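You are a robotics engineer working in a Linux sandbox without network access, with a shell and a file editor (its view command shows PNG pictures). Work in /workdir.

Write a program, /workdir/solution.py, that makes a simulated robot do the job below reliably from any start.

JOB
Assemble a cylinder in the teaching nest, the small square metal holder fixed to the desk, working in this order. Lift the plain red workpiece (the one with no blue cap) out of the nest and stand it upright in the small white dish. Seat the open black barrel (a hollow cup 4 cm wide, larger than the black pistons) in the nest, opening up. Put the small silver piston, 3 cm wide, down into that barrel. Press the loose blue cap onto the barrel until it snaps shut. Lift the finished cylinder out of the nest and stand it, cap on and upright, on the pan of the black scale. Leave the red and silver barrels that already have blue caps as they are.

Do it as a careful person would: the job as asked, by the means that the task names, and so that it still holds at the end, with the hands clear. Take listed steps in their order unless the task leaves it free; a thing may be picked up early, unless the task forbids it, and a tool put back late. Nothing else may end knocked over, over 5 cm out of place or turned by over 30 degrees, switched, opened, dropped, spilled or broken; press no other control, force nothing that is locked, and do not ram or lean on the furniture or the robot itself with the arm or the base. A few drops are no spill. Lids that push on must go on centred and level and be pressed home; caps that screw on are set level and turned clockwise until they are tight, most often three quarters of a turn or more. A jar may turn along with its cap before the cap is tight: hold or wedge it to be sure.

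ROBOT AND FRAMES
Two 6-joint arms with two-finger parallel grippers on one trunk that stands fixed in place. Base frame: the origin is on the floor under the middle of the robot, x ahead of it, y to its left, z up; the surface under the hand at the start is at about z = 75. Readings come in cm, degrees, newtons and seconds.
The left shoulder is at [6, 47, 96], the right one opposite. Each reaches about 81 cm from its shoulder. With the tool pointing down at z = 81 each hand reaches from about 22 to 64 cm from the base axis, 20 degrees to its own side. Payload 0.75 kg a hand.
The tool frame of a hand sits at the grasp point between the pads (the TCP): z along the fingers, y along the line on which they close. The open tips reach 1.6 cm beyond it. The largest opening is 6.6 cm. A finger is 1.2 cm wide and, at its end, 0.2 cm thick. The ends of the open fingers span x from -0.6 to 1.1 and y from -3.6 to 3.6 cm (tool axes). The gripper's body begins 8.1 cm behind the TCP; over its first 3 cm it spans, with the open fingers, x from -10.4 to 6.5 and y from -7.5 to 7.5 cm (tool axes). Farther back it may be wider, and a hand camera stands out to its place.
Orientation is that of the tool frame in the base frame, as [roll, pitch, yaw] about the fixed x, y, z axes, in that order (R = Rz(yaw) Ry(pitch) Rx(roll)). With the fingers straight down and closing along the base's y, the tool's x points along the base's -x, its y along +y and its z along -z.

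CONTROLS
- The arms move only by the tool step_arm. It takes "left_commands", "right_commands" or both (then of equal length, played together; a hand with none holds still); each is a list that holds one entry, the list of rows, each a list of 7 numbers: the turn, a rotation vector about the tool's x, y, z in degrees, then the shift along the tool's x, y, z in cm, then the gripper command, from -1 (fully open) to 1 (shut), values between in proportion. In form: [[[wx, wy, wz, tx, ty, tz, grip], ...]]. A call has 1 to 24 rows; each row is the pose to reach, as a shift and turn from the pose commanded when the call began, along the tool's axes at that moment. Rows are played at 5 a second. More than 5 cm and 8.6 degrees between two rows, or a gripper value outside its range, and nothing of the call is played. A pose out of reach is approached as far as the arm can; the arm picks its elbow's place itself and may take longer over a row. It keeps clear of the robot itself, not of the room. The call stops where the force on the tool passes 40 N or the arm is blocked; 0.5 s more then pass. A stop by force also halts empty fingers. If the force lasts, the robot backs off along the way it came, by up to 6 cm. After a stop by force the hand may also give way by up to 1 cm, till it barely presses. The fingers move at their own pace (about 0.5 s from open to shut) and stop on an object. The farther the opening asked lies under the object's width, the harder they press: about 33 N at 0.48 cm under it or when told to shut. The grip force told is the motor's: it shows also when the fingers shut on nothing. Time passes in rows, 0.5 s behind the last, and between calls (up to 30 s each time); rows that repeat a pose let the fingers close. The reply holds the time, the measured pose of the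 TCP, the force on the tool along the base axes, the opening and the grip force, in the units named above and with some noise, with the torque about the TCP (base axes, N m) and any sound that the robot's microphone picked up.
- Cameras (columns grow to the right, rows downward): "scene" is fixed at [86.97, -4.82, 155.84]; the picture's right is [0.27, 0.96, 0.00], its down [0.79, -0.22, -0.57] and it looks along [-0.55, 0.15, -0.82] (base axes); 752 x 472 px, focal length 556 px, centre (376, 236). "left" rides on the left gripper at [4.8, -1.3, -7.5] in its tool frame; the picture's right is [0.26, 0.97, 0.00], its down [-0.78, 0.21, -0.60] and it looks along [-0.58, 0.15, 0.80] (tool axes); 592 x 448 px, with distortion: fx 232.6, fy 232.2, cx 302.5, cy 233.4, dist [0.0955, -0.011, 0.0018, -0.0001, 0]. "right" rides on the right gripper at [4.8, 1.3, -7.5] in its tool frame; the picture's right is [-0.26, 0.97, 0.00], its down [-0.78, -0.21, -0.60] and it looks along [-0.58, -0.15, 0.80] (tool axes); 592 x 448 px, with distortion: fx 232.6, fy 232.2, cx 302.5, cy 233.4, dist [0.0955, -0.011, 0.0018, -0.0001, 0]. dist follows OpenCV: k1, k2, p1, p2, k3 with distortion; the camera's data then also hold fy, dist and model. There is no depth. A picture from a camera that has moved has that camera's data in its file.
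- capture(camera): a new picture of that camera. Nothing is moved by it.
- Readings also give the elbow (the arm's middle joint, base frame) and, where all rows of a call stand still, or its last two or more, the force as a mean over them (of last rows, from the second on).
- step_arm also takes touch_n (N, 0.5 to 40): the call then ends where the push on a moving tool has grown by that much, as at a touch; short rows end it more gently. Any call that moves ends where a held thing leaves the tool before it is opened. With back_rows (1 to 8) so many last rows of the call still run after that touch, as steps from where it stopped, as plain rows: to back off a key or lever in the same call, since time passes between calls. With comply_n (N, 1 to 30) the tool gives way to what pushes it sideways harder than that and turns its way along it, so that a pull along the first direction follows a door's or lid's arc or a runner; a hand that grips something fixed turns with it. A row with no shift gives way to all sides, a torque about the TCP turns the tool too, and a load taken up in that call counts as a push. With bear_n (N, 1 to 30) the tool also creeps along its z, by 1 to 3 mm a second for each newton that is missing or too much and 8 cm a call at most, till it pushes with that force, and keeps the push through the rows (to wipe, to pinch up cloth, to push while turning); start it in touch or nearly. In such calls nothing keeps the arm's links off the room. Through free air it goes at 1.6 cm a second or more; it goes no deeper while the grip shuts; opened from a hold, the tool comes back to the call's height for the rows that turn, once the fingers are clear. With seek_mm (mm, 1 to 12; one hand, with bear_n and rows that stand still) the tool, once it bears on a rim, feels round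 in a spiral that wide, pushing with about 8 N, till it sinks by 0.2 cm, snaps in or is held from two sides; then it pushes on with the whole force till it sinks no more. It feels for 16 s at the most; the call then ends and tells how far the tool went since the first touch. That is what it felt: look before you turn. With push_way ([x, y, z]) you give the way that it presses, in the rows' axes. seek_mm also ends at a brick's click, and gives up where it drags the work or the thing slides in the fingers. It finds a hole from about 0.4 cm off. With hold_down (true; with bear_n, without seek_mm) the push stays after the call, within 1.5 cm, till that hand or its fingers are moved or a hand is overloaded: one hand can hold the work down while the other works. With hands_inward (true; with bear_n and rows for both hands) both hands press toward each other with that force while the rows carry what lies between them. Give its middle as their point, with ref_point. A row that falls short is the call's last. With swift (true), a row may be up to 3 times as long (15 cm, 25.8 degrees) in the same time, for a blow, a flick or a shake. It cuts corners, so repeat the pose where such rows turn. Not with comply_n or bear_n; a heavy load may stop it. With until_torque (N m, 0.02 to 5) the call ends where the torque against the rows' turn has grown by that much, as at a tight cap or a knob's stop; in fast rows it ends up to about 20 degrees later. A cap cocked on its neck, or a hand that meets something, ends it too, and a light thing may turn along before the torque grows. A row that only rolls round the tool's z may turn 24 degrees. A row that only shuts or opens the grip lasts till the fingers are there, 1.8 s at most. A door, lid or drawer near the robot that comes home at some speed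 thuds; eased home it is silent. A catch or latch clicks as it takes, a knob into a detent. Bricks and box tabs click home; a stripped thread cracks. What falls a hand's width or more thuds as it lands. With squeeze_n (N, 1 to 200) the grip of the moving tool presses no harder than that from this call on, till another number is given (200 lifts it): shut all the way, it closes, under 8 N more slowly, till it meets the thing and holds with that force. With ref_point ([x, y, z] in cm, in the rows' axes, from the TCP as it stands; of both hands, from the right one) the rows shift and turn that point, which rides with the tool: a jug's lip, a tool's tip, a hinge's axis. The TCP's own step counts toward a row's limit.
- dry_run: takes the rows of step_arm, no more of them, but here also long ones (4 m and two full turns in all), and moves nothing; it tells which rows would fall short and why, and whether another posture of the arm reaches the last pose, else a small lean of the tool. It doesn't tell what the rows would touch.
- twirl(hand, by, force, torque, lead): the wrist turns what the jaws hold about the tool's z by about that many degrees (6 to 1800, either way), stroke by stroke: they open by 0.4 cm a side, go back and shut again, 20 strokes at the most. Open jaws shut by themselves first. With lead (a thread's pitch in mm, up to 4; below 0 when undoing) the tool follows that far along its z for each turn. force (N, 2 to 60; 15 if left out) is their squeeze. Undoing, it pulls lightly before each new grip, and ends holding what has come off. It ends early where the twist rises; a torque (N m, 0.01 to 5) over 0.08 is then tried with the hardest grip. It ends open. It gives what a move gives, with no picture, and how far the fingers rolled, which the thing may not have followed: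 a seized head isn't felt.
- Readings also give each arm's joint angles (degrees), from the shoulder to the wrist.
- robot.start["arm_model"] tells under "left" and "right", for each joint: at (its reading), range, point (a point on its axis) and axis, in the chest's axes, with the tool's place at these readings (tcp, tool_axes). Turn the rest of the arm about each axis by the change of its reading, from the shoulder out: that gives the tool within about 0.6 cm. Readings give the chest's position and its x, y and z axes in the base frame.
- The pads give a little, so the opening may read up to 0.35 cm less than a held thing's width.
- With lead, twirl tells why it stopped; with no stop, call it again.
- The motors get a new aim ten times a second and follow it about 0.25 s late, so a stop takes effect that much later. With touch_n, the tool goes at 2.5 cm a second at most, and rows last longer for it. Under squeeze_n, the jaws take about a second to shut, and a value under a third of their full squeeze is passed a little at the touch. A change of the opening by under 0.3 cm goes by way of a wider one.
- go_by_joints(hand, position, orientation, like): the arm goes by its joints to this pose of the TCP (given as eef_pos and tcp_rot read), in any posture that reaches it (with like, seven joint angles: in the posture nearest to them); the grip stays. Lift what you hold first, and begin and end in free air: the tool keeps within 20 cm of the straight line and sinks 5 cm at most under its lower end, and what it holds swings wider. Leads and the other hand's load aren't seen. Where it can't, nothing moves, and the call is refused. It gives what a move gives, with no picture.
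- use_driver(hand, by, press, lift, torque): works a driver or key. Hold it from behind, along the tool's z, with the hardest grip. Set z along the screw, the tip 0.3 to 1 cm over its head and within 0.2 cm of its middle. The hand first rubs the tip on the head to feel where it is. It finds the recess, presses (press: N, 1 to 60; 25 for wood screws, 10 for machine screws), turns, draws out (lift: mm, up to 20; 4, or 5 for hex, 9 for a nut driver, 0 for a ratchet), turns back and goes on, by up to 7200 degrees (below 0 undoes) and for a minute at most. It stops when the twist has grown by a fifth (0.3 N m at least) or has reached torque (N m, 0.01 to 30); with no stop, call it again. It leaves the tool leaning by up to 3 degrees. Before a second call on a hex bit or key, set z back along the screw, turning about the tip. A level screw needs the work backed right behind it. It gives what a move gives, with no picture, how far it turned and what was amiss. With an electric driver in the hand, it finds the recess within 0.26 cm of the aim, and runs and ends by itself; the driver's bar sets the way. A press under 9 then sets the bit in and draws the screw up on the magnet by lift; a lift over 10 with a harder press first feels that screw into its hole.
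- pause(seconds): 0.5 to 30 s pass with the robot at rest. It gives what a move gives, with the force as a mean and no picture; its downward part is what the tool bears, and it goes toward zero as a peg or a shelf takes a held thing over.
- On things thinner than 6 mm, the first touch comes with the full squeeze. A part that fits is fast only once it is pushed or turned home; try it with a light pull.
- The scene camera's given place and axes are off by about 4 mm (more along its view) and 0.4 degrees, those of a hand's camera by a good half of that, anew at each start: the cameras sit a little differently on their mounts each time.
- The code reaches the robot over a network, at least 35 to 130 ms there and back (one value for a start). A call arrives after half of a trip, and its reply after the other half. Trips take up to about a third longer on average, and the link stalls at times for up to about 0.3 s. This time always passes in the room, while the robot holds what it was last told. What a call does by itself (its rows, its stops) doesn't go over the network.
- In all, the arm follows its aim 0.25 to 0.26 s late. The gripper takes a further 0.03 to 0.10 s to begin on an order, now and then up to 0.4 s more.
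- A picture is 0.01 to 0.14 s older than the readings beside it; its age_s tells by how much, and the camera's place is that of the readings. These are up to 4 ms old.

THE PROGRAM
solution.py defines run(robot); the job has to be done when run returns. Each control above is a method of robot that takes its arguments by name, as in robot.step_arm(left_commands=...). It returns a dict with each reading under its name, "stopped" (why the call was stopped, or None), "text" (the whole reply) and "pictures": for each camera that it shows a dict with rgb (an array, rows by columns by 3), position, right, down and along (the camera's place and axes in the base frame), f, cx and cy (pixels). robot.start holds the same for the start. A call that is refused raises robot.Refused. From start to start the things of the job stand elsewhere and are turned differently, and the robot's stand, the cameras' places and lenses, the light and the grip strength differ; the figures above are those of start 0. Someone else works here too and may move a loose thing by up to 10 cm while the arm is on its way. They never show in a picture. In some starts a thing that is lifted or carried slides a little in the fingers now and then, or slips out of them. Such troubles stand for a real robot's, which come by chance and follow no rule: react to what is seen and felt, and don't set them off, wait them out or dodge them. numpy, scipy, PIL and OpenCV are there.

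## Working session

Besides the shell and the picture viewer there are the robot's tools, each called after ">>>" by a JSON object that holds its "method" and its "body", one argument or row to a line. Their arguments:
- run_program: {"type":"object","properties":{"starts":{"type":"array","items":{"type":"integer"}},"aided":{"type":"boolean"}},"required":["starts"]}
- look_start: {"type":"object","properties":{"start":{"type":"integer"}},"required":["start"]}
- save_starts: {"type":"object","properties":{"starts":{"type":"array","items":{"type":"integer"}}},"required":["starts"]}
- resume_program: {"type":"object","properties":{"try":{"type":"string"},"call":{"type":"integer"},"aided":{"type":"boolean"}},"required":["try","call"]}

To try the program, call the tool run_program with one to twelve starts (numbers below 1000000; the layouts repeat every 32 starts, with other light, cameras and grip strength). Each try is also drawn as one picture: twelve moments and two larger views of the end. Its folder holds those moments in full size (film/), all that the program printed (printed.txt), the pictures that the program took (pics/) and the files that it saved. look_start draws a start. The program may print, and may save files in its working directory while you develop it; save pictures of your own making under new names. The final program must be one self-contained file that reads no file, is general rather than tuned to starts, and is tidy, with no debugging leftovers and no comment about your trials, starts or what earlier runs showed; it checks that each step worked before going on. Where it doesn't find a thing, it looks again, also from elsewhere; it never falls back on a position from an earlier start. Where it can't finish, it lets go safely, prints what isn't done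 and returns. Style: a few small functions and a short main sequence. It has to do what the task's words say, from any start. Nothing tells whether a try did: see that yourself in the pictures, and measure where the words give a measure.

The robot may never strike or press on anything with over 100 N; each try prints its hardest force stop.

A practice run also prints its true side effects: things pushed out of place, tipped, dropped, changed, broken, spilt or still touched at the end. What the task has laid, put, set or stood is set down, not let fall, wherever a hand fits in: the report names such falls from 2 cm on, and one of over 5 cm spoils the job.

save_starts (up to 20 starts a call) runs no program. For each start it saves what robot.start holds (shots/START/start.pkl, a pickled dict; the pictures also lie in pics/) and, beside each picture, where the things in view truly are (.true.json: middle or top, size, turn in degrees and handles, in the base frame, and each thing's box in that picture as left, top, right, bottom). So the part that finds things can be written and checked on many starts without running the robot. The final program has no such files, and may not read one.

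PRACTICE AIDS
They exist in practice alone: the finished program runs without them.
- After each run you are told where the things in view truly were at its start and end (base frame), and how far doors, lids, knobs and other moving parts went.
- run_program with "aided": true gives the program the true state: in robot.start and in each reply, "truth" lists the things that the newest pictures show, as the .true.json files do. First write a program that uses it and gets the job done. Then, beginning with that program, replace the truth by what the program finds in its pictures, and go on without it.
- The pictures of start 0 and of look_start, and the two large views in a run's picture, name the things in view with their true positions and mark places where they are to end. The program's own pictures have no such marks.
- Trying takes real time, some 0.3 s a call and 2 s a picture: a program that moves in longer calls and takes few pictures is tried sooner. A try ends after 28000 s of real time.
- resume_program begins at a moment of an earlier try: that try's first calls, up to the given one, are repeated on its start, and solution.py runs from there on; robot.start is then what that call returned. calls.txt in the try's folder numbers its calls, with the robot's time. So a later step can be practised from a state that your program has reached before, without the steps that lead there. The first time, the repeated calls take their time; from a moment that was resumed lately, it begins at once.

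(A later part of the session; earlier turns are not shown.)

```bash
cd /workdir && cat dev/c1_*.py dev/c2_*.py
```

```text
"""Assemble a cylinder in the teaching nest and stand it on the scale.

Things are found in the scene picture and then measured from close by with the camera of the
hand that works on them, so that the errors of the arm's readings cancel. Units: cm, degrees.
"""
import re
from contextlib import suppress
from dataclasses import dataclass, field
from functools import cached_property

import cv2
import numpy as np
from scipy.spatial import cKDTree
from scipy.spatial.transform import Rotation

UP = np.array([0.0, 0.0, 1.0])
DESK = 75.0
MIDDLE = np.array([48, -2, DESK])        # of the space in which things are looked for
NOTHING = np.zeros((0, 3))
OPEN = 6.6                               # widest gap of the fingers
PINCH = np.array([0.3, 0.0, 1.1])        # middle of the fingertips' pads, tool frame
BODY = np.array([[x, y, -8.1] for x in (-10.4, 6.5) for y in (-7.5, 7.5)])      # the gripper's corners


class Trouble(Exception):
    """A step did not work."""


class Missing(Trouble):
    """A thing is not where it seemed to be."""

    def __init__(self, thing, pose):
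        super().__init__(f"the {thing.name} is not at {pose.p.round(1)}")
        self.thing, self.pose = thing, pose


# ---------------------------------------------------------------- geometry

def first(items):
    return items[0]


def unit(v):
    return v / np.linalg.norm(v, axis=-1, keepdims=True)


def turn(rotvec):
    return Rotation.from_rotvec(rotvec, degrees=True).as_matrix()


def rotvec(R):
    return Rotation.from_matrix(R).as_rotvec(degrees=True)


def swing(a, b):
    """The smallest turn that takes direction a to direction b."""
    return Rotation.align_vectors([b], [a])[0].as_matrix()


def angle(a, b):
    return np.degrees(np.arccos(np.clip(unit(a) @ unit(b), -1, 1)))


def grid(*axes):
    return np.stack(np.meshgrid(*axes, indexing="ij"), -1)


@dataclass
class Pose:
    p: np.ndarray
    R: np.ndarray = field(default_factory=lambda: np.eye(3))

    def __matmul__(self, other):
        if isinstance(other, Pose):
            return Pose(self @ other.p, self.R @ other.R)
        return np.asarray(other) @ self.R.T + self.p

    def __add__(self, shift):
        return Pose(self.p + shift, self.R)

    @property
    def inv(self):
        return Pose(-self.p @ self.R, self.R.T)

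    @property
    def axis(self):
        return self.R[:, 2]


def leaning(heading, lean):
    """Tool axes with the fingers closing level and leaning from straight down toward heading."""
    return turn([0, 0, heading]) @ turn([0, 180 - lean, 0])


def in_fingers(points, gap, margin):
    """Which points (tool frame) lie in the two wedge-shaped fingers."""
    x, y, back = points[..., 0], np.abs(points[..., 1]) - gap / 2, 1.6 - points[..., 2]
    return ((back > -margin) & (back < 6.5) & (y > -margin) & (y < 0.28 + 0.45 * back + margin)
            & (x > -0.16 - 0.33 * back - margin) & (x < 0.8 + 0.25 * back + margin))


# ---------------------------------------------------------------- arms

class Arm:
    """One arm, moved by its joints so that the friction of each can be made up for."""

    JOINTS = [0, 1, 3, 4, 5, 6]
    NIMBLE = np.array([0.05, 1, 0.05, 1, 1, 0])                 # the joints' shares in small corrections
    STIFFNESS = np.array([0.75, 4.6, 4.0, 0.18, 1.3, 0.18])     # N m for each degree that a joint gives
    tip = PINCH                                                 # the point of the tool that is steered
    cruise = 87.5                                               # the least height at which it travels

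    def __init__(self, robot, name, sounds):
        self.robot, self.name, self.sounds = robot, name, sounds
        start, model = robot.start, robot.start["arm_model"][name]
        chest = Pose(np.array(start["chest position"]), np.array(start["chest axes"]).T)
        self.zero = np.array(model["at"])[self.JOINTS]
        self.limits = np.array(model["range"])[self.JOINTS].T
        self.points = chest @ np.array(model["point"])[self.JOINTS]
        self.axes = unit(np.array(model["axis"])[self.JOINTS] @ chest.R.T)
        self.home = Pose(chest @ model["tcp"], turn(rotvec(chest.R @ np.array(model["tool_axes"]).T)))
        self.shoulder = self.points[1]
        self.skew = Pose(np.zeros(3))       # the tool as it truly stands, in the axes of its reading
        self.opening, self.squeeze, self.command, self.aim = OPEN, 200, None, None
        self.read(start)

    def forward(self, q, point=np.zeros(3)):
        """The tool's pose at joint angles q, and the Jacobian of a point of the tool."""
        link, points, axes = Pose(np.zeros(3)), [], []
        for origin, axis, R in zip(self.points, self.axes, turn(self.axes * (q - self.zero)[:, None])):
            points.append(link @ origin)
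            axes.append(link.R @ axis)
            link = link @ Pose(origin - R @ origin, R)
        tool = link @ self.home @ self.skew
        return tool, np.c_[np.radians(np.cross(axes, tool @ point - points)), axes].T

    def inverse(self, pose, q):
        """Joint angles near q that reach the pose."""
        q = np.array(q, float)
        for _ in range(60):
            at, jacobian = self.forward(q)
            miss = np.r_[pose.p - at.p, rotvec(pose.R @ at.R.T)]
            if np.abs(miss).max() < 1e-3:
                return q
            step = np.linalg.solve(jacobian.T @ jacobian + 1e-5 * np.eye(6), jacobian.T @ miss)
            q += step * min(1, 20 / np.abs(step).max())
        raise Trouble(f"the {self.name} arm does not reach {pose.p.round(1)}")

    def posture(self, pose):
        """The joint angles for a pose, with the wrist bent the way it is at the start."""
        q = self.inverse(pose, self.zero)
        if q[4] < 0:
            q = q * [1, 1, 1, 1, -1, 1] + [0, 0, 0, 180, 0, 180]
        return self.inverse(pose, (q + 180) % 360 - 180)

    @property
    def rates(self):
        """How far the tip moves for one degree of each joint."""
        return self.forward(self.q, self.tip)[1][:3]

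    def lead(self, q, way=0):
        """Degrees by which the commands must lead the joints to turn them forward (1) or back (-1)."""
        load = 0.023 * np.linalg.norm((self.forward(q)[0].p - self.shoulder)[:2])
        return np.array([0, -0.15 - load, -0.4, 0, -0.15, 0]) + way * np.array([0.17, load - 0.15, 0.35, 0.24, 0.3, 0.24])

    def hear(self, reply):
        self.sounds += re.findall("snap|pop", str(reply.get("heard")))
        return reply

    def read(self, reply):
        self.gap = reply[f"{self.name}_finger_gap"]
        self.hear(reply)
        R = Rotation.from_euler("xyz", reply[f"{self.name}_tcp_rot"], degrees=True).as_matrix()
        self.pose = Pose(np.array(reply[f"{self.name}_eef_pos"]), R) @ self.skew
        self.q = self.inverse(self.pose, np.array(reply[f"{self.name}_joint angles"])[self.JOINTS])

    def anchor(self):
        """Command the arm to stay where it is, so that the commanded pose is known."""
        pose = self.forward(self.q + self.lead(self.q))[0] @ self.skew.inv
        self.read(self.robot.go_by_joints(
            hand=self.name, position=pose.p.tolist(), like=np.insert(self.q, 2, 0).tolist(),
            orientation=Rotation.from_matrix(pose.R).as_euler("xyz", degrees=True).tolist()))
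        self.command = pose

    def play(self, path):
        """Command the joint angles of path, one a row."""
        if self.command is None:
            self.anchor()
        poses = [self.command]
        for q in path:
            poses += between(poses[-1], self.forward(q)[0] @ self.skew.inv, 4.5, 8.0)
        for begin in range(1, len(poses), 24):
            steps = [poses[begin - 1].inv @ pose for pose in poses[begin:begin + 24]]
            rows = [[*rotvec(s.R).tolist(), *s.p.tolist(), 1 - 2 * self.opening / OPEN] for s in steps]
            self.command = None
            reply = self.robot.step_arm(squeeze_n=self.squeeze, **{f"{self.name}_commands": [rows]})
            self.read(reply)
            if reply["stopped"]:
                raise Trouble(f"the {self.name} arm was stopped: {reply['stopped']}")
        self.command, self.aim = poses[-1], path[-1]

    def move(self, *poses, pace=2.0):
        """Go through the poses on straight lines, at pace cm a row, and ease to a stop."""
        path, last = [self.q], self.pose
        for pose in poses:
            for step in between(last, pose, pace, 6.0):
                q = self.inverse(step, path[-1])
                strides = np.abs(q - path[-1]) / np.repeat([2 * pace, 8], 3)
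                path += list(np.linspace(path[-1], q, 2 + int(strides.max()))[1:])
            last = pose
        ways = np.tanh(np.diff(path, axis=0) / 0.03)
        rows = [q + self.lead(q, way) for q, way in zip(path, [ways[0], *ways])]
        self.play([*rows[:-1], *(rows[-1] - share * (path[-1] - path[-2]) for share in (0.45, 0.13, 0, 0))])

    def creep(self, step):
        """Turn the joints a little. Each first takes up its slack, and keeps what push it has that way."""
        way = np.sign(step) * (np.abs(step) > 0.03)
        rest = self.q + self.lead(self.q)
        slack = self.q + self.lead(self.q, 1) - rest
        taut = rest + way * np.clip(way * (self.aim - rest), 0.85 * slack, slack + 0.7)
        shares = np.linspace(0, np.pi, 4 + int(np.linalg.norm(self.rates @ step) / 0.4))
        self.play([*(taut + step * (1 - np.cos(share)) / 2 for share in shares), taut + step])

    def nudge(self, shift):
        """Creep so that the tip moves by about that much."""
        self.creep(self.NIMBLE * (np.linalg.pinv(self.rates * self.NIMBLE) @ shift))

    def steer(self, point, within):
        """Creep till the tip is that near the point."""
        for _ in range(7):
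            miss = point - self.pose @ self.tip
            note("  steer", miss, "lead", self.aim - self.q)
            if np.linalg.norm(miss) < within:
                return
            self.nudge(miss)

    def settle(self, pose, within):
        self.move(pose, pace=1.0)
        self.steer(pose @ self.tip, within)

    def travel(self, pose):
        """Rise above the things on the desk, swing over by the joints, and come down to the pose."""
        def high(p):
            return p + UP * max(0, self.cruise - p.p[2], 83 - (p @ BODY)[:, 2].min())

        begin, end = self.inverse(high(self.pose), self.q), self.posture(high(pose))
        path = np.linspace(begin, end, 2 + int(np.abs(end - begin).max() / 5))
        self.move(*[high(self.forward(q)[0]) for q in path], pose, pace=2.5)

    def grip(self, opening):
        """Let the arm rest, then move the fingers."""
        for self.opening, rows in ((self.opening, 1), (opening, 3)):
            self.play([self.q + self.lead(self.q)] * rows)

    @property
    def slant(self):
        """The way along which the tip sinks, as the shift for 1 cm of height."""
        return self.rates[:, 1] / self.rates[2, 1]

    def sink(self, level):
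        """Lower the tip by the shoulder alone, down to the level or till it bears. Returns its height."""
        for _ in range(12):
            drop = (self.pose @ self.tip)[2] - level
            note("  sink", drop, "lead", self.aim - self.q)
            if drop < 0.1 or self.aim[1] - self.q[1] > 0.2:
                break
            self.creep(np.eye(6)[1] * min(drop, 0.6) / -self.rates[2, 1])
        return (self.pose @ self.tip)[2]

    def press(self, force):
        """Push down with about that force at the tip, which rests on something firm."""
        give = force / 100 * np.degrees(-self.rates[2]) / self.STIFFNESS
        self.play([self.q + self.lead(self.q, np.eye(6)[1]) + share * give for share in (0.4, 0.8, 1, 1, 1)])


def between(a, b, length, degrees):
    """Poses on the way from a to b, at most that far apart; the last is b."""
    spin = rotvec(b.R @ a.R.T)
    count = int(max(np.linalg.norm(b.p - a.p) / length, np.linalg.norm(spin) / degrees)) + 1
    return [Pose(a.p + (b.p - a.p) * k / count, turn(spin * k / count) @ a.R) for k in range(1, count + 1)]
```

```bash
cd /workdir && cat dev/c3_*.py dev/c4_*.py
```

```text
# ---------------------------------------------------------------- pictures

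def camera_pose(picture):
    return Pose(np.array(picture["position"], float),
                turn(rotvec(np.column_stack([picture[k] for k in ("right", "down", "along")]))))


def sample(image, pixels):
    """The image's values at an array of pixel positions."""
    flat = np.clip(pixels, -1e4, 1e4).astype(np.float32).reshape(-1, pixels.shape[-2], 2)
    values = cv2.remap(image, flat, None, cv2.INTER_CUBIC, borderMode=cv2.BORDER_REPLICATE)
    return values.reshape(pixels.shape[:-1] + image.shape[2:])


class View:
    """A picture with its camera's model and with what stands in the way."""

    def __init__(self, picture, pose=None, tool=None, gap=OPEN):
        self.picture, self.pose, self.tool, self.gap = picture, pose or camera_pose(picture), tool, gap
        rgb = picture["rgb"].astype(np.float32)
        grey = rgb.min(2)
        low, high = np.percentile(grey, [85, 97])
        self.rgb = rgb / rgb[(grey >= low) & (grey <= high)].mean(0)      # the desk is white
        self.light = self.rgb ** 2.2
        self.grain = 0.004 + np.median(np.linalg.norm(np.diff(cv2.blur(self.rgb, (1, 3)), axis=1), axis=2))
        self.free = np.pad(np.ones(np.array(grey.shape) - 6, np.float32), 3)

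    def project(self, points):
        c, q = self.picture, self.pose.inv @ points
        x, y = np.moveaxis(np.clip(q[..., :2] / np.maximum(q[..., 2:], 0.01), -2, 2), -1, 0)
        k1, k2, p1, p2, k3 = c.get("dist", np.zeros(5))
        r2 = x * x + y * y
        gain = 1 + r2 * (k1 + r2 * (k2 + r2 * k3))
        return np.stack([(x * gain + 2 * p1 * x * y + p2 * (r2 + 2 * x * x)) * c["f"] + c["cx"],
                         (y * gain + p1 * (r2 + 2 * y * y) + 2 * p2 * x * y) * c.get("fy", c["f"]) + c["cy"]], -1)

    def cover(self, part, pose):
        """Leave out the piece of the picture that this part fills."""
        rings = [circle(radius + 0.15, z)[:, :3] for radius, *ends in part.bodies for z in ends]
        cv2.fillConvexPoly(self.free, cv2.convexHull(self.project(pose @ np.vstack(rings)).astype(np.int32)), 0)
        return self

    def shows(self, points):
        """Which points lie in the free part of the picture and not behind the fingers."""
        shown = sample(self.free, self.project(points)) > 0.5
        if self.tool is not None:
            eye = self.tool.inv @ self.pose.p
            rays = self.tool.inv @ points - eye
            for z in np.arange(-4.5, 1.65, 0.2):
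                reach = (z - eye[2]) / np.maximum(rays[..., 2:], 0.01)
                shown &= ~(in_fingers(eye + reach * rays, self.gap, 0.1) & (reach[..., 0] < 0.97))
        return shown

    def edges(self, points, tangents, contrast, reach):
        """For each point of an outline, the nearby edge: its pixel, its normal and how clear it is."""
        pixels = self.project(points)
        along = unit(self.project(points + 0.01 * tangents) - pixels + 1e-9)
        normals = along[:, ::-1] * [1, -1]
        offsets = np.arange(-reach - 1.75, reach + 1.8, 0.25)
        line = pixels[:, None] + offsets[:, None] * normals[:, None]
        offsets = offsets[3:-3]

        def steps(image):
            profile = sum(sample(image, line + side * along[:, None]) for side in (-1, 0, 1)) / 3
            step = profile[:, 6:] - profile[:, :-6]
            return np.where(contrast == 0, np.linalg.norm(step, axis=2), np.maximum(0, contrast * step.sum(2) / 1.7))

        # Only in linear light does an edge lie at the same place whatever is behind it.
        top = steps(self.light)
        left, right = np.roll(top, 2, 1), np.roll(top, -2, 1)
        places = offsets + (right - left) / np.maximum(4 * (2 * top - left - right), 1e-9)
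        peak = (np.abs(places - offsets) < 0.2) & (top > left) & (np.abs(offsets) <= reach)
        strength = peak * steps(self.rgb) / self.grain
        best = np.arange(len(points)), np.argmax(strength * (1 - 0.6 * (offsets / reach) ** 2), 1)
        shift = np.clip(places[best], -reach, reach)
        return pixels + shift[:, None] * normals, normals, np.clip((strength[best] - 1.5) / 4, 0, 1)


def align(view, outline, pose, spans, steps, colour="any"):
    """Shift the pose, by up to spans, to where its outline lies best on the picture's edges."""
    marks = outline(pose.inv @ view.pose.p)
    marks = marks[view.shows(pose @ marks[:, :3])]
    if len(marks) < 20:
        return pose
    local, tangents, contrast = np.split(marks[::1 + len(marks) // 150], [3, 6], axis=1)
    along = unit(view.project(pose @ (local + 0.01 * tangents)) - view.project(pose @ local))
    fine, coarse = (cv2.GaussianBlur(np.log(view.rgb.mean(2) + 0.1), (0, 0), blur) for blur in (1.5, 4.5))
    slopes = np.dstack(np.gradient(fine - coarse)[::-1])
    slopes *= view.free[..., None] / np.hypot(np.linalg.norm(slopes, axis=2, keepdims=True), 0.013)
    shifts = grid(*[np.arange(-span, span + 0.01, step) for span, step in zip(spans, steps)]).reshape(-1, 1, 3)
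    slopes = sample(slopes, view.project(pose @ local + shifts))
    across, askew = (slopes * along[:, ::-1] * [1, -1]).sum(2), (slopes * along).sum(2)
    scores = across * np.where(contrast.T == 0, across, contrast.T * np.abs(across)) - askew ** 2
    match = sample(cv2.blur(colour_map(view.rgb, colour), (21, 21)), view.project(pose.p + shifts))
    return pose + shifts[np.argmax(scores.mean(1).clip(0) * match[:, 0]), 0]


def fit(view, outline, pose, shift=3.0, tilt=6.0, reaches=(5, 3.5, 2.5, 1.5, 1.5)):
    """Fit outline(eye) to the picture's edges, starting from pose, which is good to about shift
    and tilt. Returns the pose and the share of the outline that lies on an edge."""
    guess, doubt = pose, np.r_[np.broadcast_to(shift, 3), np.broadcast_to(tilt, 3)]
    for reach in reaches:
        marks = outline(pose.inv @ view.pose.p)
        shown = view.shows(pose @ marks[:, :3])
        if shown.mean() < 0.25:
            return pose, 0.0
        local, tangents, contrast = np.split(marks[shown], [3, 6], axis=1)
        found, normals, trust = view.edges(pose @ local, tangents @ pose.R.T, contrast, reach)

        def misses(p):
            return ((view.project(p @ local) - found) * normals).sum(1)

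        def nudged(d):
            return Pose(pose.p + d[:3], turn(d[3:]) @ pose.R)

        slope = np.array([(misses(nudged(d)) - misses(pose)) / 0.01 for d in 0.01 * np.eye(6)]).T
        for _ in range(4):
            miss = misses(pose)
            weight = trust / (1 + (miss / (0.25 * reach)) ** 2) / (0.6 * reach) ** 2
            drift = np.r_[pose.p - guess.p, rotvec(pose.R @ guess.R.T)]
            pose = nudged(-np.linalg.solve(slope.T @ (slope * weight[:, None]) + np.diag(doubt ** -2.0),
                                           slope.T @ (weight * miss) + drift / doubt ** 2))
    return pose, np.mean(np.sqrt(trust) / (1 + (misses(pose) / 0.6) ** 4))


# An outline has a row for each of its points: place, tangent, and +1 or -1 where it is
# known that the picture is lighter or darker on its left.

def lines(*corners, spacing=0.15, contrast=0):
    """The outline that runs straight from corner to corner."""
    rows = []
    for a, b in zip(np.array(corners[:-1], float), np.array(corners[1:], float)):
        count = max(2, round(np.linalg.norm(b - a) / spacing))
        rows += [[*(a + (b - a) * k / (count + 1)), *unit(b - a), contrast] for k in range(1, count + 1)]
    return np.array(rows)


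def circle(radius, z, angles=np.radians(np.arange(0, 360, 3)), contrast=0):
    """The outline of a level circle at these angles (radians)."""
    cos, sin, one = np.cos(angles), np.sin(angles), np.ones_like(angles)
    return np.c_[radius * cos, radius * sin, z * one, -sin, cos, 0 * one, contrast * one]


def rectangle(x, y, z, corner, **options):
    """The straight sides of a level rectangle with these half widths and round corners."""
    sides = [[corner - x, -y, z], [x - corner, -y, z]], [[x, corner - y, z], [x, y - corner, z]]
    return np.vstack([lines(*np.array(side) * [flip, flip, 1], **options) for side in sides for flip in (1, -1)])


# ---------------------------------------------------------------- things

@dataclass(eq=False)
class Thing:
    """Something on the desk. Its pose is that of the middle of its underside, with z upward."""
    name: str
    colour: str = "any"
    face: np.ndarray = None     # the level outline by which it is spotted
    ground: str = "any"         # the colour around it
    yaws: tuple = (0,)          # the turns in which it is looked for
    seat: tuple = (0, 0, 0)     # where it bears what is put on it
    room: float = 2.0           # how far from the seat that may stand
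    clarity: float = 0.62       # the least share of its outline that a close look must find
    leeway: float = 12.0        # how far its tilt may differ from the one expected

    def outline(self, eye):
        """The edges that show from the point eye."""
        return self.face[self.face[:, 6] != 0]

    def locate(self, view, expected, reach):
        """Its pose in a close view, and the share of its outline that is found there."""
        guesses = [align(view, self.outline, expected @ Pose(np.zeros(3), turn([0, 0, yaw])), (2.4, 2.4, 1.05), [0.15] * 3)
                   for yaw in (-3, 0, 3)]
        return max((fit(view, self.outline, guess, 0.5, (2, 2, 4)) for guess in guesses), key=lambda f: f[1])


@dataclass(eq=False)
class Part(Thing):
    """A round part."""
    clarity: float = 0.45
    bodies: tuple = ()          # its stacked cylinders: radius, from, to
    rims: tuple = ()            # its circular edges: radius, height, arc (0 far, 180 near), contrast
    width: float = 4.0          # where it is gripped
    pinch: float = 2.0          # height at which it is gripped
    squeeze: float = 200.0      # the most force of that grip, N
    tilt: float = 0.0           # how far it leans forward as it is put in place

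    def outline(self, eye):
        far, distance, pieces = np.arctan2(-eye[1], -eye[0]), np.hypot(eye[0], eye[1]), []
        for radius, z, begin, end, contrast in self.rims:
            arc = np.radians(np.arange(begin + 2, end, 5 / np.sqrt(radius)))
            pieces.append(circle(radius, z, far + np.r_[arc, -arc], contrast))
        for radius, low, high in self.bodies:
            for side in (-1, 1) if high - low > 0.5 and distance > 2 * radius else ():
                a = far + side * np.arccos(-radius / distance)
                x, y = radius * np.cos(a), radius * np.sin(a)
                pieces.append(lines([x, y, low + 0.05], [x, y, high - 0.05], spacing=0.12))
        return np.vstack(pieces)

    def locate(self, view, expected, reach):
        places = spot(view, self, expected.p[2] + np.arange(-1, 1.1, 0.4), expected.p, reach, 12)
        fits = [(*fit(view, self.outline, pose), score) for score, pose in places if score > 0.3]
        return max(fits, key=lambda f: f[1] * f[2] ** 0.5, default=(expected, 0))[:2]


@dataclass(eq=False)
class Fallen(Part):
    """A part that may lie any way. Its pose is that of the middle of its widest piece."""
    leeway: float = 20.0
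    rests: tuple = ()           # the tilts in which it comes to rest on its side

    @classmethod
    def of(cls, part, colour, rests, *rims):
        radius, low, high = part.bodies[0]
        middle = (low + high) / 2
        return cls(part.name, colour, width=2 * radius, pinch=0.45, squeeze=part.squeeze, rests=rests,
                   bodies=np.array(part.bodies) - [0, middle, middle],
                   rims=[(r, z - middle, 0, 180, contrast) for r, z, contrast in rims])

    def outline(self, eye):
        marks = super().outline(eye)
        x, y, z = (marks[:, :3] + np.geomspace(0.15, 3, 12)[:, None, None] * unit(eye - marks[:, :3])).T
        hidden = [(np.hypot(x, y) < radius - 0.04) & (z > low + 0.02) & (z < high - 0.02) for radius, low, high in self.bodies]
        return marks[~np.any(hidden, axis=(0, 2))]

    def weigh(self, view, guess):
        """Fit it from the guess. Returns how much speaks for the result, the pose, and the share found."""
        pose, share = fit(view, self.outline, guess, 1.0, 10.0)
        points = pose @ self.outline(pose.inv @ view.pose.p)[:, :3]
        colour = colour_map(sample(view.rgb, view.project(0.7 * points + 0.3 * pose.p)), self.colour).mean()
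        unrest = np.abs(angle(pose.axis, UP) - np.r_[0, self.rests, 180]).min() / 40 + max(0, DESK - pose.p[2])
        return (share - 0.3) * view.shows(points).sum() * colour / (1 + unrest ** 2), pose, share * min(1, colour + 0.3)

    def locate(self, view, expected, reach):
        ends, dice = (np.eye(3), turn([180, 0, 0])), np.random.default_rng(0)
        sides = [turn([0, 0, yaw]) @ turn([tilt, 0, 0]) for tilt in self.rests for yaw in range(0, 360, 15)]
        guesses = [align(view, self.outline, Pose(expected.p, R), (reach, reach, 1), (0.15, 0.15, 1), self.colour)
                   for R in (*ends, *sides)]
        for _ in range(3):
            _, best, share = max((self.weigh(view, guess) for guess in guesses), key=first)
            guesses = [best] + [Pose(best.p + dice.normal(0, 0.12, 3) + dice.normal() * unit(best.p - view.pose.p),
                                     turn(dice.normal(0, 8, 3)) @ best.R @ end) for end in ends * 10]
        return best, share


@dataclass(eq=False)
class Fixture(Thing):
    """A thing made of boxes, each given by its lowest and highest corner."""
    boxes: tuple = ()

    @cached_property
    def edges(self):
        return np.vstack([lines(corners[a], corners[a | b], spacing=0.2)
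                          for corners in (grid(*np.transpose(box)).reshape(8, 3) for box in self.boxes)
                          for a in range(8) for b in (1, 2, 4) if not a & b])

    def outline(self, eye):
        inner = np.array(self.boxes) + [[0.02], [-0.02]]
        crossings = (inner[:, :, None] - self.edges[:, :3]) / (eye - self.edges[:, :3] + 1e-9)
        return self.edges[~(crossings.max(1).min(2) > crossings.min(1).max(2).clip(0)).any(0)]


WORKPIECE = Part("red workpiece", "red", circle(2.0, 2.5), bodies=[(2.0, 0, 2.5)], rims=[
    (1.94, 2.5, 0, 85, 0), (2.0, 2.4, 115, 180, 0), (2.0, 0.12, 110, 180, 0), (1.255, 2.5, 0, 180, 0)])
BARREL = Part("black barrel", "black", circle(2.0, 2.5), seat=(0, 0, 2.5), bodies=[(2.0, 0, 2.5)], rims=[
    (2.01, 2.49, 0, 180, 0), (1.55, 2.5, 0, 180, 0), (2.0, 0.1, 110, 180, 0)])
PISTON = Part("silver piston", "silver", circle(1.42, 0.57), width=0.8, pinch=1.55, tilt=24,
              bodies=[(1.47, 0, 0.6), (0.4, 0.6, 2.0)], rims=[
    (1.395, 0.56, 18, 75, 0), (1.465, 0.53, 120, 180, 0), (1.48, 0.385, 100, 180, 1),
    (1.48, 0.235, 100, 180, -1), (1.465, 0.055, 110, 180, 0), (0.32, 2.0, 0, 180, 0)])
CAP = Part("loose blue cap", "blue", circle(1.97, 1.1), width=3.95, pinch=1.0, tilt=11,
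           bodies=[(2.0, 0.3, 1.1), (1.52, 0, 0.3)], rims=[
    (1.955, 1.1, 0, 180, 0), (0.44, 1.1, 0, 180, 0), (2.0, 0.33, 110, 180, 0)])
UNDER_CAP = Part("barrel under a cap", bodies=[(2.0, -2.2, 0)], rims=[(2.0, -2.1, 110, 180, 0)])
CYLINDER = Part("finished cylinder", "blue", circle(1.97, 3.3), squeeze=12, bodies=[(2.0, 0, 3.3)], rims=[
    (1.955, 3.3, 0, 180, 0), (0.44, 3.3, 0, 180, 0), (2.0, 2.52, 110, 180, 0), (2.0, 0.1, 110, 180, 0)])
FALLEN = {
    WORKPIECE: Fallen.of(WORKPIECE, "red", [90], (1.98, 0.02, 0), (1.98, 2.48, 0), (1.255, 2.5, 0), (2.0, 1.7, 0)),
    BARREL: Fallen.of(BARREL, "black", [90], (1.99, 0.01, 0), (2.0, 2.49, 0), (1.55, 2.5, 0)),
    PISTON: Fallen.of(PISTON, "silver", [96, 127], (1.44, 0.03, 0), (1.42, 0.57, 0), (1.48, 0.385, 1), (1.48, 0.235, -1), (0.36, 2.0, 0)),
    CAP: Fallen.of(CAP, "blue", [90], (1.97, 1.1, 0), (1.98, 0.3, 0), (1.52, 0, 0), (0.44, 1.1, 0), (0.44, 0, 0)),
    CYLINDER: Fallen.of(CYLINDER, "black blue", [90], (1.99, 0.01, 0), (2.0, 2.5, 0), (1.97, 3.3, 0), (0.44, 3.3, 0))}
DISH = Thing("white dish", "white",
             np.vstack([rectangle(3.25, 3.25, 1.2, 0.6, contrast=-1), rectangle(3.5, 3.5, 1.2, 0.8)]),
             ground="white", yaws=range(0, 90, 6), seat=(0, 0, 0.2))
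SCALE = Thing("scale", "black", rectangle(11, 8.5, 1.8, 2.0, spacing=0.4, contrast=-1),
              ground="white", yaws=range(0, 180, 4), seat=(0, 0, 1.8), room=4.5)
NEST = Fixture("nest", seat=(-0.45, 0, 3.8), clarity=0.4, boxes=[
    [(-3.0, -3.98, 0), (3.0, 3.98, 0.33)], [(-2.67, -3.02, 2.95), (2.67, 3.02, 3.8)], [(2.23, -3.02, 3.8), (2.67, 3.02, 5.22)],
    [(-2.65, -2.97, 3.8), (2.23, -2.55, 4.78)], [(-2.65, 2.55, 3.8), (2.23, 2.97, 4.78)]])


def colour_map(rgb, colour):
    """How much each pixel has that colour, from 0 to 1."""
    r, g, b = np.moveaxis(rgb, -1, 0)
    most, least = rgb.max(-1), rgb.min(-1)
    value = {"red": lambda: ((r - np.maximum(g, b)) / (r + 0.1) - 0.2) / 0.2,
             "blue": lambda: ((b - r) / (b + 0.1) - 0.2) / 0.15,
             "black": lambda: np.minimum((0.5 - most) / 0.2, (0.16 - most + least) / 0.06),
             "silver": lambda: np.minimum((least - 0.25) / 0.15, (0.3 - (most - least) / (most + 0.1)) / 0.12),
             "white": lambda: (least - 0.35) / 0.5,
             "any": lambda: np.ones_like(r)}
    return np.clip(sum(value[word]().clip(0) for word in colour.split()), 0, 1)


def plan_view(view, z, middle, reach, cell):
    """The picture as seen from above, on the level z: its points, their colours, and which show."""
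    steps = np.arange(-reach, reach, cell)
    points = grid(middle[0] + steps, middle[1] + steps, [z])[:, :, 0]
    return points, sample(view.rgb, view.project(points)), view.shows(points).astype(np.float32)


def likeness(rgb, shown, thing, cell):
    """For each yaw and each place in a plan view, how well the thing's face fits in outline and colour."""
    smooth = cv2.GaussianBlur(rgb, (0, 0), 0.8)
    dx, dy = np.gradient(smooth, axis=(0, 1))
    xx, yy, xy = (dx * dx).sum(2), (dy * dy).sum(2), (dx * dy).sum(2)
    size = xx + yy + (0.04 * (0.3 + smooth.mean(2))) ** 2
    colour, ground = colour_map(rgb, thing.colour), colour_map(rgb, thing.ground)
    half = int(np.linalg.norm(thing.face[:, :2], axis=1).max() / cell) + 6

    def mean(image, kernel, weights=1, least=0.3):
        total = cv2.filter2D(image * shown, -1, kernel * weights / kernel.sum(), borderType=cv2.BORDER_CONSTANT)
        return total / cv2.filter2D(shown, -1, kernel / kernel.sum(), borderType=cv2.BORDER_CONSTANT).clip(least)

    for yaw in thing.yaws:
        R = turn([0, 0, yaw])
        cells = np.round((thing.face[:, :3] @ R.T)[:, :2] / cell).astype(np.int32) + half
        tx, ty, _ = (thing.face[:, 3:6] @ R.T).T
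        border, straight, slanted, area = np.zeros((4, 2 * half + 1, 2 * half + 1), np.float32)
        for kernel, values in ((border, 1), (straight, ty * ty - tx * tx), (slanted, -2 * tx * ty)):
            kernel[tuple(cells.T)] = values
        cv2.fillConvexPoly(area, cv2.convexHull(cells[:, ::-1].copy()), 1)
        around = cv2.dilate(area, np.ones((11, 11))) - cv2.dilate(area, np.ones((7, 7)))
        edge = mean((xx - yy) / size, border, straight, 0.6) + mean(2 * xy / size, border, slanted, 0.6)
        yield edge * (1.25 * mean(colour, area)).clip(0, 1) * (1.25 * mean(ground, around)).clip(0, 1)


def spot(view, thing, levels, middle, reach, count):
    """Places within reach of middle where the thing may stand on one of the levels: (score, pose), best first."""
    radius, height = np.linalg.norm(thing.face[:, :2], axis=1).max(), thing.face[0, 2]
    cell, places = max(0.125, radius / 35), []
    for level in levels:
        points, rgb, shown = plan_view(view, level + height, middle, reach + radius, cell)
        scores = np.array(list(likeness(rgb, shown, thing, cell)))
        best = scores.max(0) * (np.linalg.norm(points[..., :2] - middle[:2], axis=-1) < reach)
        for i, j in np.argwhere((best == cv2.dilate(best, np.ones((15, 15)))) & (best > 0.1)):
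            yaw = thing.yaws[np.argmax(scores[:, i, j])]
            places.append((best[i, j], Pose(points[i, j] - height * UP, turn([0, 0, yaw]))))
    return sorted(places, key=lambda place: -place[0])[:count]


def changes(before, after, colour, nest):
    """Up to three places where something of that colour has turned up between two views."""
    (points, old, _), (_, new, shown) = (plan_view(view, DESK + 1.3, MIDDLE, 40, 0.25) for view in (before, after))
    change = np.maximum(new - cv2.dilate(old, None), cv2.erode(old, None) - new).max(2)
    score = cv2.GaussianBlur((change - 0.04).clip(0, 0.3) * colour_map(new, colour) * shown, (0, 0), 5)
    peaks = (score == cv2.dilate(score, np.ones((17, 17)))) & (score > 0.04) & (points[..., 0] > 19.5)
    for point in points[peaks][np.argsort(-score[peaks])[:3]]:
        ray = after.pose.p - point
        raised = point + 4.7 * ray / ray[2]
        yield raised if np.linalg.norm((raised - nest)[:2]) < 3.2 else point


def clearing(view, shoulder):
    """An empty spot on the desk, at an easy distance from the shoulder."""
    points, rgb, shown = plan_view(view, DESK, MIDDLE, 40, 0.5)
    edges = np.abs(cv2.Laplacian(rgb, -1)).max(2) > 0.1
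    clutter = cv2.GaussianBlur(np.maximum(edges, 1 - shown), (0, 0), 10)
    awkward = np.abs(np.linalg.norm((points - shoulder)[..., :2], axis=2) - 42) + 9 * (np.abs(points[..., 1]) > 28)
    return points.reshape(-1, 3)[np.argmin(100 * clutter + awkward / 4 + (30 - points[..., 0]).clip(0))]
```

```bash
cd /workdir && cat dev/c5_*.py
```

```text
# ---------------------------------------------------------------- hands

FINGERTIPS = np.vstack([lines(*np.array(corners) * [1, side, 1], spacing=0.1) for side in (1, -1) for corners in (
    [[-1.08, 3.555, -0.9], [-0.16, 3.3, 1.6], [0.8, 3.3, 1.6]], [[0.8, 3.576, 1.6], [1.19, 4.472, -0.4]])])


def grasp(part, foot, R):
    """The pose of a tool with axes R that grips the part standing on the point foot."""
    return Pose(foot + part.pinch * UP - R @ PINCH, R)


def ahead(R):
    """The level direction in which a tool with axes R looks."""
    return unit(np.cross(R[:, 1], UP))


class Hand(Arm):
    """An arm that picks parts up and sets them down, guided by its own camera."""

    def __init__(self, robot, name, sounds):
        super().__init__(robot, name, sounds)
        picture = robot.start["pictures"][name]
        self.mount = self.eye = self.pose.inv @ camera_pose(picture)        # as given, and as it is
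        self.backdrop, self.calibrated = picture["rgb"], 0
        self.part = self.held = self.source = None      # what it holds, how, and where it took it
        side = np.sign(self.shoulder[1])
        self.stances = Pose(self.shoulder + [29, -13 * side, 2], leaning(-24 * side, 0)), self.pose

    @property
    def tip(self):
        return self.held.p if self.part else PINCH

    @property
    def cruise(self):
        return 84.5 if type(self.part) is Part else 87.5

    @property
    def snapped(self):
        """Whether the cap has snapped shut and has not popped open since."""
        return self.sounds[-1:] == ["snap"]

    def look(self):
        """A view from the hand's camera; it also renews the tool's pose."""
        picture = self.hear(self.robot.capture(camera=self.name))["pictures"][self.name]
        self.pose = camera_pose(picture) @ self.mount.inv @ self.skew
        self.q = self.inverse(self.pose, self.q)
        if self.gap > OPEN - 0.1 and self.calibrated < 0.9:
            self.calibrate(picture)
        view = View(picture, self.pose @ self.eye, self.pose, self.gap)
        return self.check_held(view) if self.part else view

    def calibrate(self, picture):
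        """Find from the open fingertips how far the camera sits off its given place."""
        self.backdrop = np.maximum(self.backdrop, picture["rgb"])
        view = View({**picture, "rgb": self.backdrop}, self.mount)
        points, tangents = FINGERTIPS[:, :3], FINGERTIPS[:, 3:6]
        along = unit(view.project(points + 0.01 * tangents) - view.project(points))
        outward = 2 * along[:, ::-1] * [1, -1] * np.sign(points[:, 1:2])
        shifts = grid(*[np.arange(-0.8, 0.81, 0.08)] * 3).reshape(-1, 1, 3)
        pixels, light = view.project(points + shifts), np.log(view.rgb.max(2) + 0.1)
        steps = np.clip(sample(light, pixels + outward) - sample(light, pixels - outward), -0.7, 0.7)
        guess = Pose(shifts[np.argmax(np.abs(steps.mean(1))), 0])
        fingers, share = fit(view, lambda eye: FINGERTIPS, guess, 0.5, 0.05, (3, 2, 1.5))
        note(self.name, "calibrate", -fingers.p, share)
        if share > max(0.6, self.calibrated):
            self.eye, self.calibrated = self.mount + -fingers.p, share

    def level(self, thing, pose):
        """Correct the tool's skew by a part that stands upright. Returns the corrected pose."""
        if type(thing) is not Part:
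            return pose
        seen, trust = self.pose.inv @ pose, 0.4 if self.part else 1
        skew = rotvec(self.skew.R @ turn(trust * rotvec(swing(pose.axis, UP)) @ self.pose.R))
        self.skew = Pose(np.zeros(3), turn(skew * min(1, 9 / (np.linalg.norm(skew) + 1e-9))))
        self.pose = self.forward(self.q)[0]
        return self.pose @ seen

    def measure(self, thing, expected, reach):
        """Find the thing near where it is expected."""
        view = self.look()
        pose, share = thing.locate(view, expected, reach)
        note(self.name, "measure", thing.name, pose.p, np.degrees(pose.axis[:2]), share)
        if share < thing.clarity or angle(pose.axis, expected.axis) > thing.leeway or abs(pose.p[2] - expected.p[2]) > 1.3:
            raise Missing(thing, expected)
        if thing is CAP and pose.p[2] < DESK + 4 and fit(view, UNDER_CAP.outline, pose, 0.05, 1, (2.5, 1.5))[1] > 0.48:
            raise Missing(thing, expected)
        return self.level(thing, pose)

    def approach(self, thing, expected, point, R, reach=4.0):
        """Measure the thing from where the point shows beyond the fingertips and what they hold."""
        near, far = ([4.0, 0, 6.8], [3.9, 0, 11]) if self.part else ([1.1, 0, 6.6], [0.5, 0, 10.6])
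        self.travel(Pose(point - R @ near, R))
        try:
            return self.measure(thing, expected, reach)
        except Missing:
            self.move(Pose(point - R @ far, R))
            return self.measure(thing, expected, 1.5 * reach)

    def follow(self, thing, last):
        """Measure the thing again after a short move."""
        pose, share = fit(self.look(), thing.outline, last, 0.5, 2.0)
        note(self.name, "follow", thing.name, pose.p, np.degrees(pose.axis[:2]), share, "skew", rotvec(self.skew.R))
        return self.level(thing, pose) if share > thing.clarity + 0.05 else self.measure(thing, last, 1.5)

    def check_held(self, view):
        """Measure how the part lies in the fingers now, and leave it out of the view."""
        part, last = self.part, self.pose @ self.held
        if abs(self.gap - part.width + 0.12) > 0.4:
            raise Trouble(f"the {part.name} is not in the fingers")
        pose, share = fit(view, part.outline, last, [0.08, 0.08, 0.5], 3.0)
        if share < 0.65:
            pad = self.pose @ Pose(PINCH)
            guesses = [pad @ Pose(np.zeros(3), turn([0, spin, 0])) @ pad.inv @ last + slide * UP
                       for spin in (0, -12, 12, -24, 24) for slide in (0, -0.4, -0.8)]
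            other, best = max((fit(view, part.outline, guess, 0.5) for guess in guesses), key=lambda f: f[1])
            if best > share + 0.08:
                pose, share = other, best
        note(self.name, "held", (self.pose.inv @ pose).p, (self.pose.inv @ pose).axis, share, self.gap)
        if share < 0.4:
            raise Trouble(f"the {part.name} lies askew in the fingers")
        self.held = self.pose.inv @ pose
        return view.cover(part, pose)

    def carrying(self, point, R, tilt=0):
        """The tool pose, with axes near R, in which the held part stands on the point, leaning forward by tilt."""
        R = swing(R @ self.held.axis, turn(tilt * R[:, 1]) @ UP) @ R
        return Pose(point - R @ self.held.p, R)

    def pick(self, part, expected, R):
        pose = self.approach(part, expected, expected.p + part.pinch * UP, R)
        self.opening = part.width + 1.6
        for height, within in ((3.2, 0.5), (1.2, 0.3), (0, 0.2)):
            self.settle(grasp(part, pose.p + height * UP, R), within)
            pose = self.follow(part, pose)
        self.steer(pose.p + part.pinch * UP, 0.15)
        note("grasp", self.pose @ PINCH - pose @ (part.pinch * UP))
        self.source = self.pose
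        self.take(part, pose)
        if part is CYLINDER and not self.snapped:
            self.shut(pose @ BARREL.seat, R)
            self.release()
            raise Trouble("the cap had to be pressed on again")
        self.move(self.pose + 3 * UP, pace=0.8)
        self.look()

    def take(self, part, pose):
        """Close the fingers on the part, which centres it between them."""
        held = self.pose.inv @ pose
        self.part, self.held, self.squeeze = part, held + [0, -(held @ (part.pinch * UP))[1], 0], part.squeeze
        self.grip(0)

    def bring(self, base, expected, R):
        """Carry the held part to just over the base thing's seat. Returns the base thing's pose."""
        seat = expected @ base.seat
        pose = self.approach(base, expected, seat, self.carrying(seat, R, self.part.tilt).R)
        return pose if base is SCALE else self.sight(base, pose, R)

    def sight(self, base, pose, R):
        """Measure the base thing from just over its seat."""
        for height in (3.5, 2.2):
            self.settle(self.carrying(pose @ base.seat + height * UP, R, self.part.tilt), 0.4)
            pose = self.follow(base, pose)
        return pose

    def lower(self, pose):
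        """Lower the held part toward the tool pose till it bears. Returns how high over the pose that is."""
        level = (pose @ self.tip)[2]
        self.settle(pose + 1.5 * self.slant, 0.15)
        height = self.sink(level - 2) - level
        note("set down", self.pose @ self.tip - pose @ self.tip)
        return height

    def set_down(self, point, R):
        if self.lower(self.carrying(point, R)) > (1.3 if self.part is CYLINDER else 0.7):
            raise Trouble(f"the {self.part.name} does not go down")
        self.release()

    def lay(self, point, R):
        """Lower the held part from the point to the desk, as far as the gripper's body allows, and let it settle."""
        pose = Pose(point - R @ self.held.p, R)
        self.travel(pose + 2 * UP)
        self.sink(point[2] + DESK + 0.8 - (pose @ BODY)[:, 2].min())
        note("lay", self.pose @ self.tip - point, angle(self.pose.R @ self.held.axis, UP), (self.pose @ BODY)[:, 2].min())
        self.release()

    def offers(self, rim, R):
        """Places at which to try the held part on the barrel, each after a new look."""
        for beyond, aside in ((0, 0), (0, 0), (-0.2, 0), (0.2, 0), (0, 0.2), (0, -0.2)):
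            yield rim + beyond * ahead(R) + aside * R[:, 1]
            rim = self.sight(BARREL, Pose(rim - BARREL.seat), R) @ BARREL.seat
        raise Trouble(f"the {self.part.name} does not go into the barrel")

    def insert(self, rim, R):
        """Dip the tilted piston's far edge into the barrel, slide it against the wall and lower it."""
        forward = ahead(R)
        for aim in self.offers(rim, R):
            self.settle(self.carrying(aim - 0.45 * forward + UP, R, self.part.tilt), 0.2)
            self.steer(aim - 0.45 * forward + 0.35 * UP, 0.12)
            self.steer(aim + 0.25 * forward + 0.25 * UP, 0.15)
            height = self.sink(aim[2] - 1.1) - aim[2]
            note("insert", self.pose @ self.tip - aim)
            if height < -0.7:
                return self.release()

    def press_on(self, rim, R):
        """Slide the tilted cap over the barrel till it hooks in, and shut it."""
        forward = ahead(R)
        for aim in self.offers(rim, R):
            self.settle(self.carrying(aim - 0.7 * forward + 0.9 * self.slant, R, CAP.tilt), 0.15)
            self.sink(aim[2] - 1)
            for beyond in (-0.25, 0, 0.2):
                self.nudge((aim + beyond * forward - self.pose @ self.tip) * [1, 1, 0] - 0.05 * UP)
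                note("slide", self.pose @ self.tip - aim, self.sounds)
            if self.shut(aim, R):
                return self.release()

    def shut(self, rim, R):
        """Let the cap fall level on the barrel's rim, grip it anew and press. Returns whether it snapped."""
        self.part = None
        self.grip(CAP.width + 1.0)
        self.steer(rim + CAP.pinch * UP, 0.15)
        self.take(CAP, Pose(rim - 0.1 * UP))
        for force in (8, 16, 24):
            if not self.snapped:
                self.press(force)
                note("press", force, self.pose @ self.tip - rim, self.sounds)
        return self.snapped

    def release(self):
        """Open the fingers a little and draw them up."""
        opening = self.part.width + min(1.2, 0.6 * self.part.width)
        self.part = None
        self.grip(opening)
        self.move(self.pose + 3 * UP, pace=0.6)

    def inspect(self, part, foot, R):
        """Look from close by whether the part stands on the point foot. Returns its pose."""
        self.put_back()
        pose = self.approach(part, Pose(foot), foot + part.pinch * UP, R, 2.5)
        note("inspect", part.name, pose.p - foot)
        if np.linalg.norm((pose.p - foot)[:2]) > 1.5:
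            raise Trouble(f"the {part.name} is not in its place")
        return pose

    def put_back(self):
        """Set what the hand still holds down where it was taken, and open the fingers clear of everything."""
        if self.part and self.gap > 0.3:
            self.move(self.pose + 2 * UP)
            self.travel(self.source + 3 * UP)
            self.lower(self.source)
            self.release()
        self.part = None
        if self.pose.p[2] < 83:
            self.move(self.pose + (83.5 - self.pose.p[2]) * UP)
        self.opening = OPEN

    def park(self, stance=0):
        """Go out of the way, with open fingers. The first stance leaves the other arm the most room."""
        self.put_back()
        if np.linalg.norm(self.pose.p - self.stances[stance].p) > 2:
            self.travel(self.stances[stance])

    def hides(self, stance, eye):
        """The share of the desk that the arm hides from the point eye in that stance."""
        rays = unit(grid(np.arange(25, 70, 5), np.arange(-25, 25, 5), [DESK]).reshape(-1, 3) - eye)
        wrist = self.stances[stance] @ [0, 0, -20]
        limb = np.linspace(wrist, [self.stances[stance].p, self.shoulder + 28 * UP], 5).reshape(-1, 1, 3)
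        return (np.linalg.norm(np.cross(limb - eye, rays), axis=2) < 8).any(0).mean()
```

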